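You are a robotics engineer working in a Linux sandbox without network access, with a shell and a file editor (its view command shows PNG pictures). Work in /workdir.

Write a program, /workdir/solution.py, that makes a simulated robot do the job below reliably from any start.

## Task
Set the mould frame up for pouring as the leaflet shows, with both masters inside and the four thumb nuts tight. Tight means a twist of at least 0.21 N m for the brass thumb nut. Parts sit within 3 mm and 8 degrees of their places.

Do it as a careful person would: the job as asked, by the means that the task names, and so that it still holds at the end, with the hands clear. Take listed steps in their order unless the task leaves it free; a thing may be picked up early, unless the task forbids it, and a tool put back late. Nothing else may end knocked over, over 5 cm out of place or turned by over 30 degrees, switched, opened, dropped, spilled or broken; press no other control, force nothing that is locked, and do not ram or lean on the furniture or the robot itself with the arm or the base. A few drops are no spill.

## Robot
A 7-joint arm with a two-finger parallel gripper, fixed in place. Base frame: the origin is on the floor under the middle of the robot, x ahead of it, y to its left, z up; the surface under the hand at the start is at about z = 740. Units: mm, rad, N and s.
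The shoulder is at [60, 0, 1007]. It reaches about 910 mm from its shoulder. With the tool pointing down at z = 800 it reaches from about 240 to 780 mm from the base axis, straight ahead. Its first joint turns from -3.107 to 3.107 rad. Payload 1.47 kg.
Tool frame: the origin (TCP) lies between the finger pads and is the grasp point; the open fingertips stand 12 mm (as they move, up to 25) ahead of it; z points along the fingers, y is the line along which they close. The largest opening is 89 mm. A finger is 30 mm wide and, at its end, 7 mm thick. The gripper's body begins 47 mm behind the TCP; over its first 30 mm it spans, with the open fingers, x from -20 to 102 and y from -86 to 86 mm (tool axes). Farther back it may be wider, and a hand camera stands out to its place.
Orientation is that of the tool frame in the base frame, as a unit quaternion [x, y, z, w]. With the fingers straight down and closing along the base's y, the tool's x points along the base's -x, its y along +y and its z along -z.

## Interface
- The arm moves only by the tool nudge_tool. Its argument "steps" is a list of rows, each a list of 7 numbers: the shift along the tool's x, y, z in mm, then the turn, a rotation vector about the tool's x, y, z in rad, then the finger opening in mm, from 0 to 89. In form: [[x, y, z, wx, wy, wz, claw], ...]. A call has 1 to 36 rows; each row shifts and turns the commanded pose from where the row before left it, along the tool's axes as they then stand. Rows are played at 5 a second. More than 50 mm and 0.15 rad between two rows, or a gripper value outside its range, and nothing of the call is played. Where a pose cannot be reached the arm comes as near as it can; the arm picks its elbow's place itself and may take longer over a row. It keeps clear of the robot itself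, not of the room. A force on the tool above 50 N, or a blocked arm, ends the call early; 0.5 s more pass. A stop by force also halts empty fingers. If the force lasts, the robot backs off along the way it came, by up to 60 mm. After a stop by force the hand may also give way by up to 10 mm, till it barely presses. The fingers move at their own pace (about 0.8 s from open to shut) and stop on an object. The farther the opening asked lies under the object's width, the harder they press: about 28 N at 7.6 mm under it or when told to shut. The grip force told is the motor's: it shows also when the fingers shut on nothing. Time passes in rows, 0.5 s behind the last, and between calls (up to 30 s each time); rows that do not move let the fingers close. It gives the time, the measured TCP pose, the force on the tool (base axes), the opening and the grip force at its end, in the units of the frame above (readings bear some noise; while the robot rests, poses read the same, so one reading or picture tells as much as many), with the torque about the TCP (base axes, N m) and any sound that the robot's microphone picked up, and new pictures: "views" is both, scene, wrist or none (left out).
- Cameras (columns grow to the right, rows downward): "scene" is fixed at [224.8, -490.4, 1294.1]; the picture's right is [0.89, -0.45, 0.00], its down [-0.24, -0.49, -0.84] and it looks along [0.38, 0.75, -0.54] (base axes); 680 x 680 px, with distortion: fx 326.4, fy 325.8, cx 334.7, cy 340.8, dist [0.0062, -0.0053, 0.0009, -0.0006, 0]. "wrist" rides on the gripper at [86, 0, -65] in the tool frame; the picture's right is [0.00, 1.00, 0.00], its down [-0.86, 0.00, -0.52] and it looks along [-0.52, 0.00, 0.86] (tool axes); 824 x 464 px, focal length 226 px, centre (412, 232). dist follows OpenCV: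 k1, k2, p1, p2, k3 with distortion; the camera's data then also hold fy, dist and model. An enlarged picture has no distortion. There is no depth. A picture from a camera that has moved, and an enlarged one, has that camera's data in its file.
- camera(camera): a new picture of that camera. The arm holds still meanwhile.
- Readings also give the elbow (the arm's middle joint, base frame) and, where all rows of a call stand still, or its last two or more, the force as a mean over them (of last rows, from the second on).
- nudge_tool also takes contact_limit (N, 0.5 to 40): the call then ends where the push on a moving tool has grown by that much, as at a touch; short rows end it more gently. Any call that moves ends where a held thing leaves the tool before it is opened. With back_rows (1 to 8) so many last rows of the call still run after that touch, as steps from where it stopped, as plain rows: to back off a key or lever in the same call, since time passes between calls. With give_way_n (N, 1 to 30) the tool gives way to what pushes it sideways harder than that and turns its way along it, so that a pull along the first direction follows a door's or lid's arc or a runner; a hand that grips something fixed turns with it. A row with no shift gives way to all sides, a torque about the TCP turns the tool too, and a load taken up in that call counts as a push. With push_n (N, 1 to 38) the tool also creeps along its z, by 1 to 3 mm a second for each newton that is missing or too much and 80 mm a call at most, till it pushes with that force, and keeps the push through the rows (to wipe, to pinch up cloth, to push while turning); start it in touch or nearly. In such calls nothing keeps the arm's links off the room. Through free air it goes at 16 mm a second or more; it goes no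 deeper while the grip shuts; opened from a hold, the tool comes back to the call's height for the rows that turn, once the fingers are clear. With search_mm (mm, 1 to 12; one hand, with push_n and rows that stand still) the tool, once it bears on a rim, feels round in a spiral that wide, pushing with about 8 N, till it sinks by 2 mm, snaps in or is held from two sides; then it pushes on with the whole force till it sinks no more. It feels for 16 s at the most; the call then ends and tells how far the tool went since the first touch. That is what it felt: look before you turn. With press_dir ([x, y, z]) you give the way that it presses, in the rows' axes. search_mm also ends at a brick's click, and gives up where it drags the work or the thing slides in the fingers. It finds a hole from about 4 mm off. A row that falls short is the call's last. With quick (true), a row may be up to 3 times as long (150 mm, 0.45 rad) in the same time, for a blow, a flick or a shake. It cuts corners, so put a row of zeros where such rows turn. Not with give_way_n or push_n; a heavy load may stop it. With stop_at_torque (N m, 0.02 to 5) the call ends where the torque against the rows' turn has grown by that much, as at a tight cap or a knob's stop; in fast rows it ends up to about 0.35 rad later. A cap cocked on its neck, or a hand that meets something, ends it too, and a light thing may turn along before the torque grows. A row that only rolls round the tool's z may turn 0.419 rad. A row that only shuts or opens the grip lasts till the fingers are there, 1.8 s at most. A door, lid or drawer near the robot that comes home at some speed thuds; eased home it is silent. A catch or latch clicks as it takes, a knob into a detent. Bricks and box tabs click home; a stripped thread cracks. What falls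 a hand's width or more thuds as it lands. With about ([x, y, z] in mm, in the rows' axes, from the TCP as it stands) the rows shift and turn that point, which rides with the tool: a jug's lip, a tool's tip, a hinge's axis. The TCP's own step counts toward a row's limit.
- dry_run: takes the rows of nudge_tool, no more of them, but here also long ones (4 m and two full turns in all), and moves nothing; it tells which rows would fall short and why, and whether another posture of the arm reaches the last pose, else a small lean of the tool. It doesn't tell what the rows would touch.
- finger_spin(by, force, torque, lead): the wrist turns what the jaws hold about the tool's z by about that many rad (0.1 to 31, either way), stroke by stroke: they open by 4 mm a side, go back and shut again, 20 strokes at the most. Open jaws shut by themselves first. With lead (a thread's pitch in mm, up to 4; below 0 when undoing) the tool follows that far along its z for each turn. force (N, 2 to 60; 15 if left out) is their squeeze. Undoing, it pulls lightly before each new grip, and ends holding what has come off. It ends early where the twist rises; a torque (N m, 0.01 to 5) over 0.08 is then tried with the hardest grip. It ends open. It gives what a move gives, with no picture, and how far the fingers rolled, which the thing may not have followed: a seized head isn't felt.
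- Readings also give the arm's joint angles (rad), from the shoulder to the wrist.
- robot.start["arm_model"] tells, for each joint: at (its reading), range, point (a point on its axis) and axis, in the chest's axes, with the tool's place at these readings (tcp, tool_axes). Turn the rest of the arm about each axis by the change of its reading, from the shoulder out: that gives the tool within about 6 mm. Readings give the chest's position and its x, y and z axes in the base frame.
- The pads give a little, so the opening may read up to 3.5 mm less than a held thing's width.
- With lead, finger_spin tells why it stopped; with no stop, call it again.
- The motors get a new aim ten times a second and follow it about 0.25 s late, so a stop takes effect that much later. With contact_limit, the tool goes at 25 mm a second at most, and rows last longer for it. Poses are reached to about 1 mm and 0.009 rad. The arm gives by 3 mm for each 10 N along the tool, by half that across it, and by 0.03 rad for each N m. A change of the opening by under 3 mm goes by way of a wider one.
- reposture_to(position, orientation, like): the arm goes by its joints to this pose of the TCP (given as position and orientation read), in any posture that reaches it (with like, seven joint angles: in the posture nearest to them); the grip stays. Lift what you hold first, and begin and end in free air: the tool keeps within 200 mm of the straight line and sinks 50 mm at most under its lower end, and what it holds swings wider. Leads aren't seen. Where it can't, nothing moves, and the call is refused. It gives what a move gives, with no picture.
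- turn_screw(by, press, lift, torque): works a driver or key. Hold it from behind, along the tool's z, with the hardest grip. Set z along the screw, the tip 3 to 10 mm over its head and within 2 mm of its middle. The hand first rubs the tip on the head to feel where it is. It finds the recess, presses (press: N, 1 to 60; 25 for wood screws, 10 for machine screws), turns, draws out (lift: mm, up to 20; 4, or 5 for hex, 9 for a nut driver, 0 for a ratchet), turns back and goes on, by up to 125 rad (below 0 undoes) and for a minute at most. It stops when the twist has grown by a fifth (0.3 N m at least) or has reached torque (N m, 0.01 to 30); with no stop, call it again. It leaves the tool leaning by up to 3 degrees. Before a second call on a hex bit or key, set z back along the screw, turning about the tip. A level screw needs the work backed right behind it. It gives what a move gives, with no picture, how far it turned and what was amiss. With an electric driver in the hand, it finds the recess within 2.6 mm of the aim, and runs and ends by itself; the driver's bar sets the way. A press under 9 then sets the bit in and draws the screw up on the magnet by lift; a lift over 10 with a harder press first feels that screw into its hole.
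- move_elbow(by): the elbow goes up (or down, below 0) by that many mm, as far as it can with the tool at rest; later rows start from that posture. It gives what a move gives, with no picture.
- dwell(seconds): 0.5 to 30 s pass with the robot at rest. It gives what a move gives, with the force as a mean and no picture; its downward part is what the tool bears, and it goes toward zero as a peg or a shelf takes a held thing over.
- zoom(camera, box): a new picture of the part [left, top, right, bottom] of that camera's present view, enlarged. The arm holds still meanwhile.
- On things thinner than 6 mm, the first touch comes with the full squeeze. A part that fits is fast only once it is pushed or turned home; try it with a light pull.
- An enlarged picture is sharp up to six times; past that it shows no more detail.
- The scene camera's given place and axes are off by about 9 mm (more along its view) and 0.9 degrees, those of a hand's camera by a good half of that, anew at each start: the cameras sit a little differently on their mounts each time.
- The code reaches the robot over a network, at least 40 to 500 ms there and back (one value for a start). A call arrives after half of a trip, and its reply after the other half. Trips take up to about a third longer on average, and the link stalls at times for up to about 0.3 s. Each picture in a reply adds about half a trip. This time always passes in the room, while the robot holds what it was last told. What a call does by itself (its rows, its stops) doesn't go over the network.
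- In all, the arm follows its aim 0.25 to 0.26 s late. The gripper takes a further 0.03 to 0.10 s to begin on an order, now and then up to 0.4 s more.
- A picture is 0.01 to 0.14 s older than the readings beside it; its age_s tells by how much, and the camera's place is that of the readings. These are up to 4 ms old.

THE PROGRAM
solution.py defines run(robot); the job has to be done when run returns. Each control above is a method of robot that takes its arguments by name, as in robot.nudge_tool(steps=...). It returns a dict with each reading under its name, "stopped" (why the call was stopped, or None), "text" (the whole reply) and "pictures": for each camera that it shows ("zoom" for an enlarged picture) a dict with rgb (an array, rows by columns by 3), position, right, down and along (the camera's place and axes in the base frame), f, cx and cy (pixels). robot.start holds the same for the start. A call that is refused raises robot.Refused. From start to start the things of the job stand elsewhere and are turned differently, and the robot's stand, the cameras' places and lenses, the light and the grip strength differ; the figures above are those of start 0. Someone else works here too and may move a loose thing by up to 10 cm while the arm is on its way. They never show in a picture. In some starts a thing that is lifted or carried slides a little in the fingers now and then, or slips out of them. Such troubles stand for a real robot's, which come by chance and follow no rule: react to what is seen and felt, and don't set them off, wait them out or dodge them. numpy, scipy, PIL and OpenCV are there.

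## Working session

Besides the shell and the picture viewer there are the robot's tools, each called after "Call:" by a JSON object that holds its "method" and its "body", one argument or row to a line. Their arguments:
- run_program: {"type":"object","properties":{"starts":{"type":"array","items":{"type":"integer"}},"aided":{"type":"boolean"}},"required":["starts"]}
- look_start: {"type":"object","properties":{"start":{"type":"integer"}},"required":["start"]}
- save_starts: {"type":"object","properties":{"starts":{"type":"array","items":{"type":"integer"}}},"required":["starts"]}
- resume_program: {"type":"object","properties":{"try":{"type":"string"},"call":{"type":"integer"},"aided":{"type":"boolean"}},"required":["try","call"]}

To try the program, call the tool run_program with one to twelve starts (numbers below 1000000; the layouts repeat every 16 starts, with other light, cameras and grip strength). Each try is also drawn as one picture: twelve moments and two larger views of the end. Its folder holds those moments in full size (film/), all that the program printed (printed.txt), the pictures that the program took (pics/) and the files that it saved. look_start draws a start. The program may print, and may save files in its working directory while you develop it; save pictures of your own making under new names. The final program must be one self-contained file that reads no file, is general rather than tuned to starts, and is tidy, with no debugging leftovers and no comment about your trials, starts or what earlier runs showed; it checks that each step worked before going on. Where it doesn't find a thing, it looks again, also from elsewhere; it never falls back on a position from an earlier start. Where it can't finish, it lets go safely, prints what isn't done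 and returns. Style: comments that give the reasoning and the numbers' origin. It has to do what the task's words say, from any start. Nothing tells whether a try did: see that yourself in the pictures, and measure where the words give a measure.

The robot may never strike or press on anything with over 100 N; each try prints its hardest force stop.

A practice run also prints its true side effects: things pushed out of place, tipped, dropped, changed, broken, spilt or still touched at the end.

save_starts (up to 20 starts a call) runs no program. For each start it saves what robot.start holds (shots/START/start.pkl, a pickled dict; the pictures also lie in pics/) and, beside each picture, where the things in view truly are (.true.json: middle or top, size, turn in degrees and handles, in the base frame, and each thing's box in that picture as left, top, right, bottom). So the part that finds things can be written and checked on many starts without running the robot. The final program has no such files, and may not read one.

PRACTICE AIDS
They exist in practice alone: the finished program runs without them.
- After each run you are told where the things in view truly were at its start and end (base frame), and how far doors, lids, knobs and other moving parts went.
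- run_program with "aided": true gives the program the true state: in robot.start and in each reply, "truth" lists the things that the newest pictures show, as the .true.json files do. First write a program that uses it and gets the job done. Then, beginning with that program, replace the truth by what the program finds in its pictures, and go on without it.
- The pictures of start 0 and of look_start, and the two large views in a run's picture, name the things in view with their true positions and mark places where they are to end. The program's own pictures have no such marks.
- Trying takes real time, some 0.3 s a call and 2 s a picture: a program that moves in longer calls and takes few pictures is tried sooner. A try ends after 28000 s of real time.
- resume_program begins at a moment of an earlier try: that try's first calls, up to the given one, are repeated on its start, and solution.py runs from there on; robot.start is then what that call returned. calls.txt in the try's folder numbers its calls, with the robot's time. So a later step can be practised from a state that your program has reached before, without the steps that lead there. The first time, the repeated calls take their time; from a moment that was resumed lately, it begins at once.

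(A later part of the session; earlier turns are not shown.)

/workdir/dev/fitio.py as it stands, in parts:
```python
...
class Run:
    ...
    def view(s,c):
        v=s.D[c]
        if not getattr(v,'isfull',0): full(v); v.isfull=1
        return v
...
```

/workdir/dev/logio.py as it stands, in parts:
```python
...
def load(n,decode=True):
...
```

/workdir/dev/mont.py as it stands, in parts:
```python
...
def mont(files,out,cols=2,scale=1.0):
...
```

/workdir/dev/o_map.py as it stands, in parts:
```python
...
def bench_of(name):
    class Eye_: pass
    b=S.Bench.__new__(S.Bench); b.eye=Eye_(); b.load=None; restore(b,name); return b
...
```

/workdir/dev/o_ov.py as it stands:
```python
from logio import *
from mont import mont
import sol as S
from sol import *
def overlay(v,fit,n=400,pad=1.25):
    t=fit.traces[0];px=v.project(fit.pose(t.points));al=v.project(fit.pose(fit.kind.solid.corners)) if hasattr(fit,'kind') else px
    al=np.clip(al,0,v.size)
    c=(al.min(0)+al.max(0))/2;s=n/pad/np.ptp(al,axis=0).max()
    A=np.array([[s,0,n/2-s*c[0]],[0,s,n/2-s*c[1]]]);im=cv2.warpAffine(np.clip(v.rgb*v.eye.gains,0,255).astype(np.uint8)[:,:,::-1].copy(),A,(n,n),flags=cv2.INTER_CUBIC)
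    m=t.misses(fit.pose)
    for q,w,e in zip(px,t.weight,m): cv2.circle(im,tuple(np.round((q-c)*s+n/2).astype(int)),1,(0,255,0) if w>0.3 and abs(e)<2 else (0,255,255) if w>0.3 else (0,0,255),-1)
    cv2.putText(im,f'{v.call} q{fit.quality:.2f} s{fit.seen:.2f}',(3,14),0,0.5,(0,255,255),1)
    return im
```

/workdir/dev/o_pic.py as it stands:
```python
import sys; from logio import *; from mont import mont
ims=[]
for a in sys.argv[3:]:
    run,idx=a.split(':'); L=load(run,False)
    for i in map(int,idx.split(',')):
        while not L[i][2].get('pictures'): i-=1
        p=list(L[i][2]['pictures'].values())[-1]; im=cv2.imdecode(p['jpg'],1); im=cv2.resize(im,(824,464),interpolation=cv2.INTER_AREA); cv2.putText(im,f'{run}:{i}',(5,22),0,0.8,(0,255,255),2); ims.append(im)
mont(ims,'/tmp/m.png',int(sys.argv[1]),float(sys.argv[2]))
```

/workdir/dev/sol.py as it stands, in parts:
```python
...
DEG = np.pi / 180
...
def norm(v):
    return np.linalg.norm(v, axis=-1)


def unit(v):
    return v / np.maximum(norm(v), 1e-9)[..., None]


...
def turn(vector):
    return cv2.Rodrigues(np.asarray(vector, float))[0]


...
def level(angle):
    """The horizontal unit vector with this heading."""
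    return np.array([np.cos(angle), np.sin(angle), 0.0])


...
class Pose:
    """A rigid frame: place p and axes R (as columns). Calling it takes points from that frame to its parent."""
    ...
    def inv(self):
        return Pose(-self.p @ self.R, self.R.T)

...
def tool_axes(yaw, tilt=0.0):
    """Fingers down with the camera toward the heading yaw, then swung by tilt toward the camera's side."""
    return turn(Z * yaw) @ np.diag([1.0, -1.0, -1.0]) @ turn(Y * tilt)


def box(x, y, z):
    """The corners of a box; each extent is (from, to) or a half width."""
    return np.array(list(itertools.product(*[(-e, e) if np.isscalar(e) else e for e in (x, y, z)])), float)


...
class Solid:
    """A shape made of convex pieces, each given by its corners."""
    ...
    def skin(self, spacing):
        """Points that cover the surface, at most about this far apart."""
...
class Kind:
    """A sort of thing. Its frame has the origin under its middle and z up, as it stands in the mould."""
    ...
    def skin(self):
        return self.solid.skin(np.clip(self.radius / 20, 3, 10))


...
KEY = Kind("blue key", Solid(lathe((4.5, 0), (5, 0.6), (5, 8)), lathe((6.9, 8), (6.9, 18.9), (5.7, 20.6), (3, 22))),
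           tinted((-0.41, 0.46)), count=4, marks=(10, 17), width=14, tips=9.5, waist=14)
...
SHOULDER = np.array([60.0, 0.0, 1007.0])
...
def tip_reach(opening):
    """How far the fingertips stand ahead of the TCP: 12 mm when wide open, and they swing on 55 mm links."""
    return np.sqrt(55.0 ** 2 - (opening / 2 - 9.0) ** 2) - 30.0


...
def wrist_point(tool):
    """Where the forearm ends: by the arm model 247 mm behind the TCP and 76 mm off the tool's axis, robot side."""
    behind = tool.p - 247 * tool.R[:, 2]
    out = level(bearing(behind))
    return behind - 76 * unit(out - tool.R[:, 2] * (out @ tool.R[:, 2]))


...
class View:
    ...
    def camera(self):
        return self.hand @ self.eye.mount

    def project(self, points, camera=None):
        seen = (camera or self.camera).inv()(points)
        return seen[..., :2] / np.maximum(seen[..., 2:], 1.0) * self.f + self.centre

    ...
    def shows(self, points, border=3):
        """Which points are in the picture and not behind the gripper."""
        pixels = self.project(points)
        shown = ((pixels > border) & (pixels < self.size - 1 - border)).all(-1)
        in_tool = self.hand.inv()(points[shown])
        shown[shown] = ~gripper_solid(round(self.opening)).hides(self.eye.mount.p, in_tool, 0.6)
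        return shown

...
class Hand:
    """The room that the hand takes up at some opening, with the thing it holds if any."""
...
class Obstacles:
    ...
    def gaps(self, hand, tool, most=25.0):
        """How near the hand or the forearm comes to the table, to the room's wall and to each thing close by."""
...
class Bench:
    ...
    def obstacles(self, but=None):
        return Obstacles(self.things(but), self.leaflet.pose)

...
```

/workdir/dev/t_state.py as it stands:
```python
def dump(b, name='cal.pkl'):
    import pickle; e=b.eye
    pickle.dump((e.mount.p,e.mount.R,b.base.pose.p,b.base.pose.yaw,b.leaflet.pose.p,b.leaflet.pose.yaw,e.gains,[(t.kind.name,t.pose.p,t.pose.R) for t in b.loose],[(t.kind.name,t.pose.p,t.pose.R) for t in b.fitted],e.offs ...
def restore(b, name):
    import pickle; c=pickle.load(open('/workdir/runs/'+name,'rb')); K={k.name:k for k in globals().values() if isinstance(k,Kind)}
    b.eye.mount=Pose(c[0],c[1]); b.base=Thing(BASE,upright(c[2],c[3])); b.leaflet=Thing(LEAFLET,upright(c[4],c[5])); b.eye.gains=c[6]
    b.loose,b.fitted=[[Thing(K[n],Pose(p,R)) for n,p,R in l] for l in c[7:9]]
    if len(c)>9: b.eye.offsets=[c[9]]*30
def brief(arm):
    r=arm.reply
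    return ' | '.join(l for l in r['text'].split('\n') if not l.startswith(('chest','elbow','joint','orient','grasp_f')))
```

```bash
cd /workdir && cat runs/020_start12/out.txt; cd dev; python3 o_pic.py 1 1.3 20_12:6
```

```text
{'name': 'slotted corner post', 'centre': [314.0, 369.0, 787.0], 'size': [22.0, 22.0, 60.0], 'yaw': 43.0, 'tilt': 0, 'foot_top_z': [757.0, 817.0]}
{'name': 'slotted corner post', 'centre': [408.0, 460.0, 787.0], 'size': [22.0, 22.0, 60.0], 'yaw': -46.0, 'tilt': 0, 'foot_top_z': [757.0, 817.0]}
{'name': 'slotted corner post', 'centre': [384.0, 297.0, 787.0], 'size': [22.0, 22.0, 60.0], 'yaw': -137.0, 'tilt': 0, 'foot_top_z': [757.0, 817.0]}
{'name': 'slotted corner post', 'centre': [478.0, 388.0, 787.0], 'size': [22.0, 22.0, 60.0], 'yaw': 134.0, 'tilt': 0, 'foot_top_z': [757.0, 817.0]}
{'name': 'short acrylic wall', 'centre': [442.0, 424.0, 787.0], 'size': [88.0, 5.0, 59.0], 'yaw': 134.0, 'tilt': 0, 'foot_top_z': [757.0, 816.0]}
{'name': 'short acrylic wall', 'centre': [349.0, 333.0, 787.0], 'size': [88.0, 5.0, 59.0], 'yaw': 134.0, 'tilt': 0, 'foot_top_z': [757.0, 816.0]}
{'name': 'long acrylic wall', 'centre': [360.0, 414.0, 787.0], 'size': [118.0, 5.0, 59.0], 'yaw': 44.0, 'tilt': 0, 'foot_top_z': [757.0, 816.0]}
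{'name': 'long acrylic wall', 'centre': [432.0, 342.0, 787.0], 'size': [118.0, 5.0, 59.0], 'yaw': 44.0, 'tilt': 0, 'foot_top_z': [757.0, 816.0]}
{'name': 'teal top plate', 'centre': [397.0, 379.0, 823.0], 'size': [156.0, 126.0, 8.0], 'yaw': 44.0, 'tilt': 2, 'foot_top_z': [817.0, 830.0]}
True [25.         25.         25.         25.         25.         12.82634047] [450.80162592 324.04747581 859.39559618] [450.80162592 324.04747581 889.97700037]Traceback (most recent call last):
  File "/workdir/dev/o_pic.py", line 6, in <module>
    while not L[i][2].get('pictures'): i-=1
              ~^^^
IndexError: list index out of range
```

View /tmp/m.png

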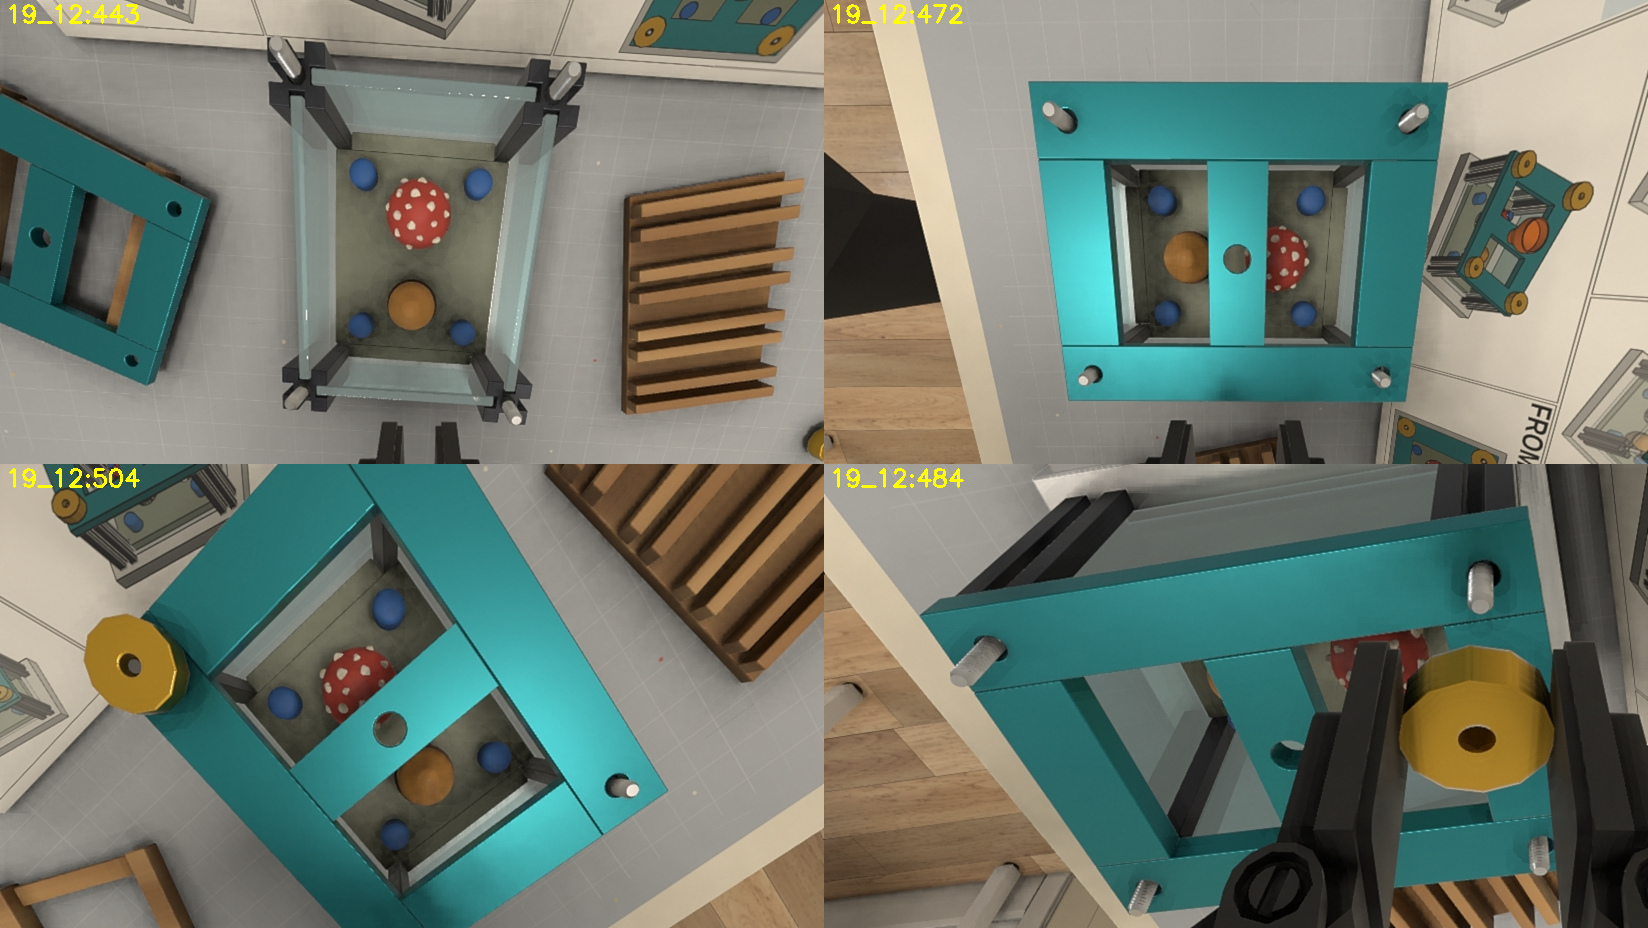

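```bash
cd /workdir/dev; python3 o_pic.py 1 1.2 20_12:4
```

```text
(no output)
```

View /tmp/m.png

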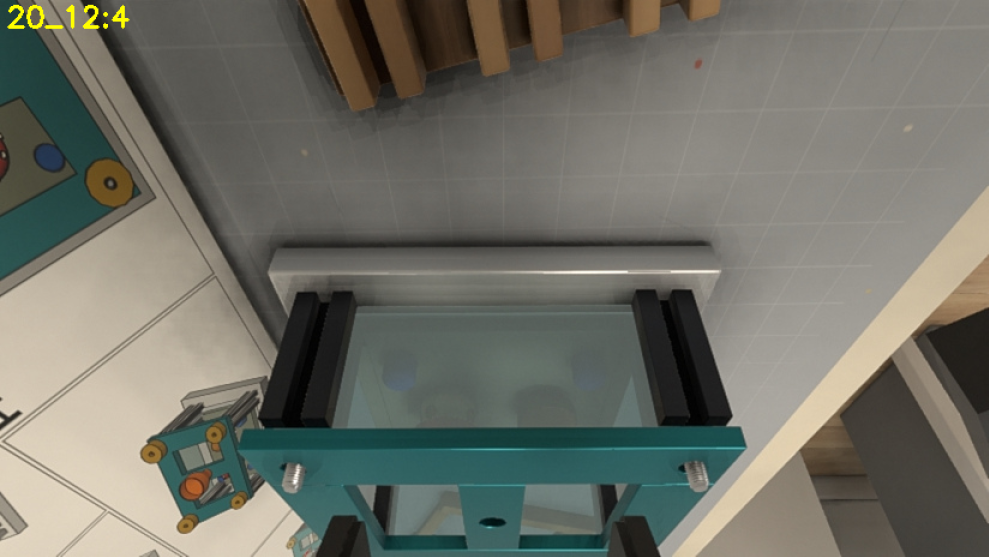

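```bash
cd /workdir/dev
cat > o_j.py <<'E'
import sys; from logio import *
for run in sys.argv[1:]:
    L=load(run,False); J=np.array([r['joint angles'] for _,_,r in L if 'joint angles' in r]); I=[i for i,(_,_,r) in enumerate(L) if 'joint angles' in r]
    F=np.array([np.linalg.norm(r['force']) for _,_,r in L if 'force' in r])
    print(run,len(L),'max|j|',abs(J).max(0),'j3>1.5:',[I[k] for k in np.nonzero(abs(J[:,2])>1.5)[0][[0,-1]]] if (abs(J[:,2])>1.5).any() else '', 'elbow lifts',sum(n=='move_elbow' for n,_,_ in L),'F',F.max().round(),[ (i,r['heard']) for i,(_,_,r) in enumerate(L) if r.get('heard')][:4])
E
python3 o_j.py 16_0 16_1 16_2 17_3 17_5 17_6 17_7 18_8 18_9 18_10 18_11 19_12 19_13 19_14 19_15; python3 - <<'E'
import pickle,numpy as np
s=pickle.load(open('/workdir/shots/14/start.pkl','rb')); print(s['arm_model'])
E
```

```text
16_0 559 max|j| [1.32 1.04 1.17 2.88 0.71 1.54 2.74] j3>1.5:  elbow lifts 1 F 6.0 []
16_1 230 max|j| [1.27 0.92 1.09 2.75 0.63 1.46 2.79] j3>1.5:  elbow lifts 0 F 8.0 []
16_2 462 max|j| [1.44 1.18 1.53 2.99 0.76 1.59 2.78] j3>1.5: [24, 26] elbow lifts 9 F 5.0 []
17_3 512 max|j| [2.4  0.85 2.74 2.91 0.86 1.65 2.8 ] j3>1.5: [440, 510] elbow lifts 5 F 6.0 []
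17_5 505 max|j| [1.83 1.34 1.19 2.48 0.78 1.49 2.78] j3>1.5:  elbow lifts 1 F 11.0 []
17_6 520 max|j| [1.28 0.93 1.31 3.   0.78 1.52 2.86] j3>1.5:  elbow lifts 3 F 6.0 []
17_7 600 max|j| [1.5  1.16 1.72 2.69 1.7  1.62 2.79] j3>1.5: [111, 113] elbow lifts 1 F 4.0 []
18_8 728 max|j| [1.8  1.16 1.08 2.64 0.76 1.58 2.85] j3>1.5:  elbow lifts 0 F 5.0 []
18_9 575 max|j| [3.05 1.06 2.49 2.85 0.99 1.62 3.07] j3>1.5: [73, 281] elbow lifts 10 F 5.0 []
18_10 524 max|j| [1.28 1.07 0.88 2.83 0.72 1.46 2.8 ] j3>1.5:  elbow lifts 0 F 10.0 []
18_11 189 max|j| [1.78 0.95 1.14 2.85 0.57 1.54 2.75] j3>1.5:  elbow lifts 1 F 6.0 [(187, 'thud')]
19_12 652 max|j| [1.13 0.72 0.74 2.74 0.61 1.46 2.75] j3>1.5:  elbow lifts 0 F 13.0 []
19_13 720 max|j| [3.03 1.3  3.02 3.05 1.18 1.49 2.85] j3>1.5: [24, 638] elbow lifts 31 F 4.0 []
19_14 238 max|j| [1.73 0.98 1.21 2.47 0.63 1.64 2.92] j3>1.5:  elbow lifts 3 F 4.0 []
19_15 77 max|j| [2.01 0.83 2.08 2.9  0.66 1.64 2.71] j3>1.5: [25, 35] elbow lifts 4 F 1.0 []
{'at': [1.50395, -0.66288, -1.20899, 2.12424, -0.63268, 1.33989, -2.59443], 'range': [[-3.05433, 3.05433], [-2.02458, 2.05949], [-3.05433, 3.05433], [-0.05236, 3.15905], [-3.05433, 3.05433], [-1.65806, 3.10669], [-3.05433, 3.05433]], 'point': [[60.0, 0.0, 0.0], [60.0, 0.0, 0.0], [47.9, -179.9, 231.0], [97.9, -168.6, 242.4], [418.7, -26.8, 224.8], [418.7, -26.8, 224.8], [483.6, 12.7, 127.8]], 'axis': [[0.0, 0.0, 1.0], [-0.9978, 0.0668, 0.0], [-0.0411, -0.614, 0.7882], [-0.3039, 0.7592, 0.5755], [0.8313, 0.5064, -0.229], [-0.5203, 0.854, -0.0001], [-0.0001, -0.0002, -1.0]], 'slides': [False, False, False, False, False, False, False], 'tcp': [483.6, 12.7, -22.0], 'tool_axes': [[-1.0, 0.0001, 0.0001], [0.0001, 1.0, -0.0002], [-0.0001, -0.0002, -1.0]]}
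```

```bash
cd /workdir/dev; python3 - <<'E'
from logio import *
L=load('19_13',False)
last=None
for i,(n,kw,r) in enumerate(L):
    if 'joint angles' in r:
        j=np.array(r['joint angles'])
        if (last is None or abs(j-last)[[0,2]].max()>0.6) and i<200: print(i,n[:6],j,np.array(r['position']).round(),np.array(r['elbow']).round()); last=j
E
```

```text
0 start [-0.88 -0.04 -0.    1.88  0.    1.3   2.26] [ 356. -361. 1039.] [  88.  -33. 1300.]
21 nudge_ [-0.09 -0.64 -0.21  2.99 -0.29  0.34  0.16] [391. -79. 895.] [ -76.    0. 1270.]
24 nudge_ [ 1.02 -0.57 -1.52  2.34 -0.09  0.97 -1.75] [ 433. -135.  888.] [  22. -159. 1256.]
36 nudge_ [ 0.65 -0.72 -0.61  2.62 -0.56  1.11 -2.09] [383. -31. 954.] [ -53. -123. 1258.]
48 nudge_ [ 0.2  -0.35  0.03  2.4   0.01  1.09  2.03] [416.  84. 966.] [   9.   -7. 1299.]
58 nudge_ [-0.53  0.47 -0.42  1.46  0.19  1.26  2.58] [ 451. -450.  966.] [ 202. -108. 1248.]
70 nudge_ [ 0.19 -0.78 -0.2   2.91 -0.17  1.   -0.39] [301.  -1. 886.] [-105.  -42. 1252.]
124 nudge_ [-0.53 -0.52  0.14  2.76  0.09  0.89  0.94] [ 332. -110.  887.] [ -27.   54. 1287.]
159 nudge_ [-0.3   0.52 -0.74  1.49  0.36  1.27  2.48] [ 449. -447.  966.] [ 224.  -87. 1244.]
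168 nudge_ [ 0.46 -0.38 -0.24  2.41 -0.1   1.1   2.8 ] [414.  70. 967.] [   8.  -42. 1300.]
171 nudge_ [ 1.25 -0.14 -0.74  2.16 -0.11  1.09 -1.96] [448. 203. 966.] [  95.  -12. 1303.]
175 nudge_ [ 1.46 -0.96 -2.33  0.99 -0.45  1.25 -0.94] [ 303. -662.  922.] [  65. -263. 1143.]
185 nudge_ [ 2.17 -0.78 -2.64  1.25 -0.15  1.2   1.55] [ 604. -355.  885.] [ 216. -182. 1184.]
```

```bash
cd /workdir/dev; cat > o_tmp.py <<'E'
from fitio import *
ims=[];c=[]
for run in ('19_14','19_15','19_13','17_7','18_9','17_3','18_8'):
    R=Run(run); back=R.leaf.inv()
    for v in R.D.values():
        cam=back(v.camera.p); sg=np.sign(cam[1])
        P=R.leaf([(20,210*sg,0),(150,210*sg,0),(150,210*sg,100)])
        if abs(cam[1])>330 and v.shows(P).all(): c.append((v.f*abs(abs(cam[1])-210)/norm(cam-(80,210*sg,40))**2,run,R,v.call,sg))
c.sort(key=lambda r:-r[0]); seen=set()
for sc,run,R,call,sg in c:
    if run in seen or len(ims)==3: continue
    seen.add(run); v=R.view(call); print(run,call,sc)
    W=R.leaf([(3.5,210*sg,6),(153.5,210*sg,266),(153.5,210*sg,0),(0,210*sg,0),(200,210*sg,0),(200,300*sg,0)]); px=v.project(W); m=px[[0,2,4]].mean(0); s=3
    A=np.array([[s,0,260-s*m[0]],[0,s,260-s*m[1]]]); im=cv2.warpAffine(bgr(v),A,(520,520),flags=cv2.INTER_CUBIC)
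    for q in (px-m)*s+260: cv2.circle(im,tuple(q.round().astype(int)),2,(0,0,255),-1)
    ims.append(im)
mont(ims,'/tmp/m.png',3)
E
OMP_NUM_THREADS=1 timeout 500 python3 o_tmp.py
```

```text
18_9 78 0.40101117418155596
17_7 103 0.1958750657845233
```

View /tmp/m.png

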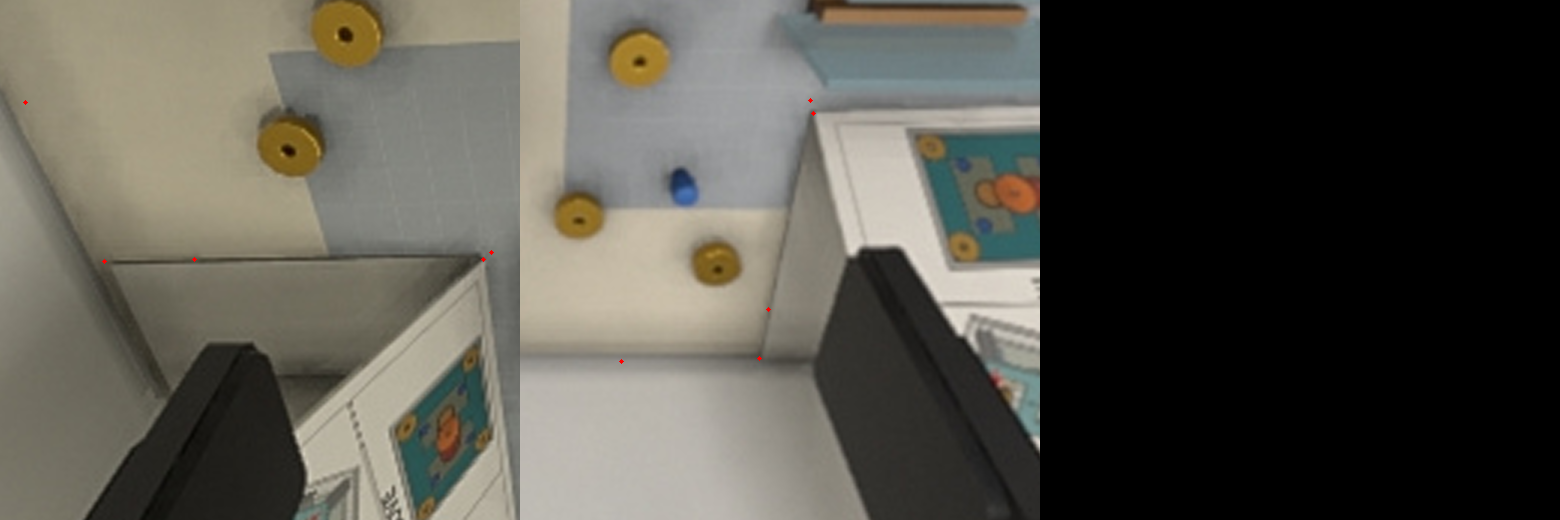

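```bash
cd /workdir/dev; cat > o_tmp.py <<'E'
from fitio import *
R=Run('18_9'); v=R.view(78); sg=np.sign(R.leaf.inv()(v.camera.p)[1]); print(R.leaf.inv()(v.camera.p))
W=R.leaf([(x,y*sg,0) for x in (0,50,100,150,200) for y in (210,100,0,-210)]); px=v.project(W); m=px.mean(0); s=4
A=np.array([[s,0,350-s*m[0]],[0,s,300-s*m[1]]]); im=cv2.warpAffine(bgr(v),A,(700,600),flags=cv2.INTER_CUBIC)
im=np.clip(im*1.5,0,255).astype(np.uint8)
for q in (px-m)*s+(350,300): cv2.circle(im,tuple(q.round().astype(int)),2,(0,0,255),-1)
sc=cv2.imread('/workdir/shots/15/pics/000_scene.png')[250:400,270:445]
mont([im,cv2.resize(sc,None,fx=4,fy=4,interpolation=cv2.INTER_CUBIC)],'/tmp/m.png',2)
E
OMP_NUM_THREADS=1 timeout 500 python3 o_tmp.py
```

```text
[ -49.46 -419.83  279.29]
```

View /tmp/m.png

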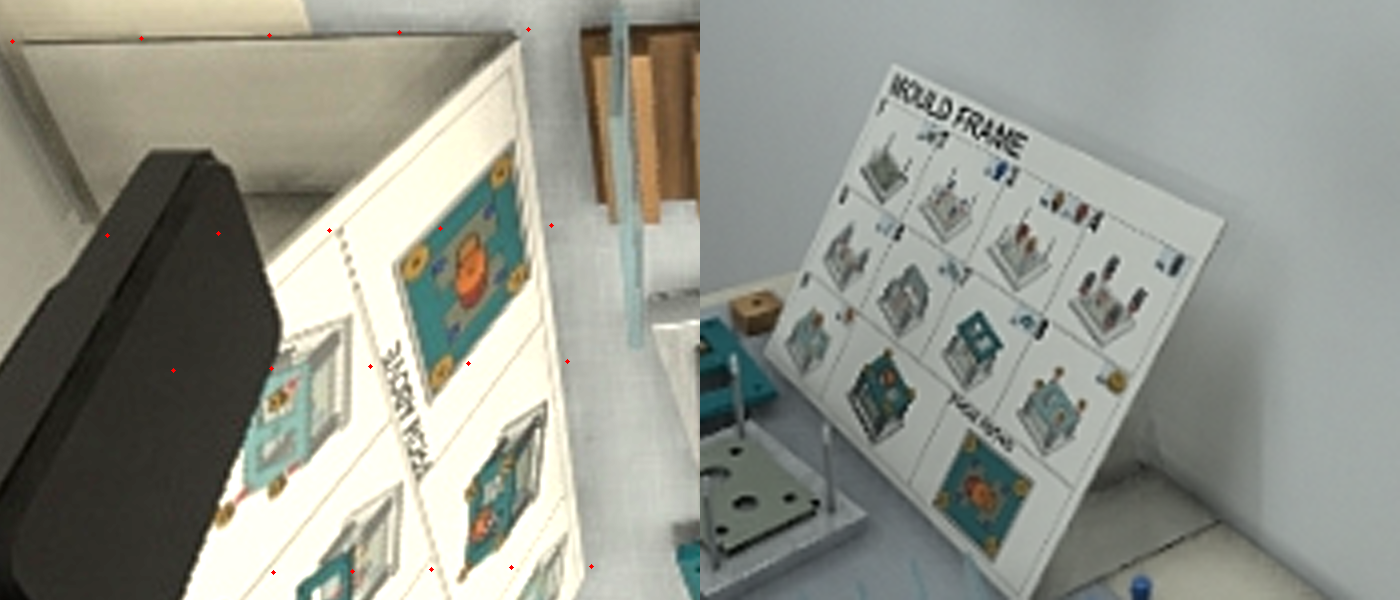

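```bash
cd /workdir/dev; cat > o_tmp.py <<'E'
from o_map import *
b=bench_of('019_start14/cal.pkl')
LEAF2=Kind("leaflet", Solid(np.r_[box((0, 170), 210, 0), box((153, 170), 210, (267, 267))]), None); LEAF2.__dict__['skin']=LEAF2.solid.skin(5)
b.leaflet.kind=LEAF2
key=max([t for t in b.loose if t.kind is KEY],key=lambda t:norm(t.pose.p-SHOULDER))
ob=b.obstacles(key); hand=Hand(21); tip=tip_reach(14)
def wp(t):
    be=t.p-247*t.R[:,2]; o=be-SHOULDER
    return be-76*unit(o-t.R[:,2]*(o@t.R[:,2]))
for slant in (-30,-15,0,15,30):
  rows=[]
  for yaw in range(40,80,2):
    for tilt in range(40,75,3):
      for x,depth,h in ((-10,4.5,14),(-12,3.5,14),(-12,3.5,16),(0,4.5,15),(-6,4.5,15)):
        R=turn(level(yaw*DEG)*slant*DEG)@tool_axes(yaw*DEG,tilt*DEG); t=Pose(key.pose.p+Z*h-R@(x,0,tip-depth),R)
        d=norm(wp(t)-SHOULDER)
        if d<648:
            g=ob.gaps(hand,t); rows.append((min(g.min(),648.8-d),yaw,tilt,x,depth,h,d.round(1),norm(wrist_point(t)-SHOULDER).round(1),g.round(1)))
  rows.sort(key=lambda r:-r[0])
  for r in rows[:3]: print(slant,*r[1:])
E
OMP_NUM_THREADS=1 timeout 500 python3 o_tmp.py
```

```text
-30 68 73 -12 3.5 16 644.8 647.8 [-8.6 25.  -8.1  8.8 25.  12.4]
-30 66 73 -12 3.5 16 640.6 643.8 [-8.6 25.  -9.8 12.5 25.  25.   8.1]
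-30 78 43 0 4.5 15 644.7 645.0 [ -5.8  25.  -10.4  25. ]
-15 64 73 -12 3.5 16 647.0 649.6 [-3.9 25.  -4.4 18.6 22.5 19.4]
-15 64 64 -10 4.5 14 644.9 646.3 [ 2.8 25.  -4.9 25.  24.6]
-15 62 70 -12 3.5 14 641.8 644.1 [-0.5 25.  -4.9 24.8 13.9]
0 56 70 -12 3.5 14 642.9 645.1 [ 5.7 25.  -4.5 14.6 15.2]
0 54 73 -10 4.5 14 639.6 642.6 [-2.2 25.  -4.5 17.2  9.1  1.8]
0 54 73 -12 3.5 16 638.3 641.1 [ 2.  25.  -4.6 21.4 13.3  4.1]
15 52 73 -12 3.5 16 645.2 647.9 [-3.9 25.  -4.  11.6  4.3 14.1]
15 52 70 -12 3.5 16 647.2 649.4 [ 1.5 25.  -4.2 22.7  4.8 21.6]
15 52 70 -12 3.5 14 647.7 650.0 [-0.5 25.  -4.2 20.8  3.9 20.5]
30 40 61 -12 3.5 16 647.4 648.8 [ 3.1 25.  -0.7 -0.4 25. ]
30 40 64 -12 3.5 16 643.0 644.8 [ 3.2 25.  -1.5 23.3 -0.2 16.6]
30 40 61 -12 3.5 14 647.8 649.3 [ 1.1 25.  -0.4 -1.6 25. ]
```

```bash
cd /workdir
python3 - <<'E'
import json,glob,collections,pickle
N=collections.Counter()
for f in glob.glob('shots/*/pics/*.true.json')+glob.glob('runs/*/pics/*.true.json'):
    for t in json.load(open(f))['things']: N[(t['name'],tuple(t['size']))]+=1
print(N)
import sys; sys.path.insert(0,'dev')
from logio import *
N=collections.Counter()
for run in ('8_1','8_4','8_7','8_12','8_14','8_15','9_1'):
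    for _,_,r in load(run,False):
        for t in r.get('truth') or []: N[(t['name'],tuple(t['size']))]+=1
print(N)
E
```

```text
Counter({('blue register key', (14.0, 14.0, 22.0)): 128, ('slotted corner post', (22.0, 22.0, 60.0)): 128, ('short acrylic wall', (88.0, 5.0, 59.0)): 64, ('long acrylic wall', (118.0, 5.0, 59.0)): 64, ('mould frame base', (170.0, 140.0, 97.0)): 32, ('toadstool master', (33.0, 33.0, 45.0)): 32, ('acorn master', (28.0, 28.0, 44.0)): 32, ('teal top plate', (156.0, 126.0, 8.0)): 32})
Counter({('blue register key', (14.0, 14.0, 22.0)): 2176, ('slotted corner post', (22.0, 22.0, 60.0)): 2176, ('short acrylic wall', (88.0, 5.0, 59.0)): 1088, ('long acrylic wall', (118.0, 5.0, 59.0)): 1088, ('mould frame base', (170.0, 140.0, 97.0)): 544, ('toadstool master', (33.0, 33.0, 45.0)): 544, ('acorn master', (28.0, 28.0, 44.0)): 544, ('teal top plate', (156.0, 126.0, 8.0)): 544})
```

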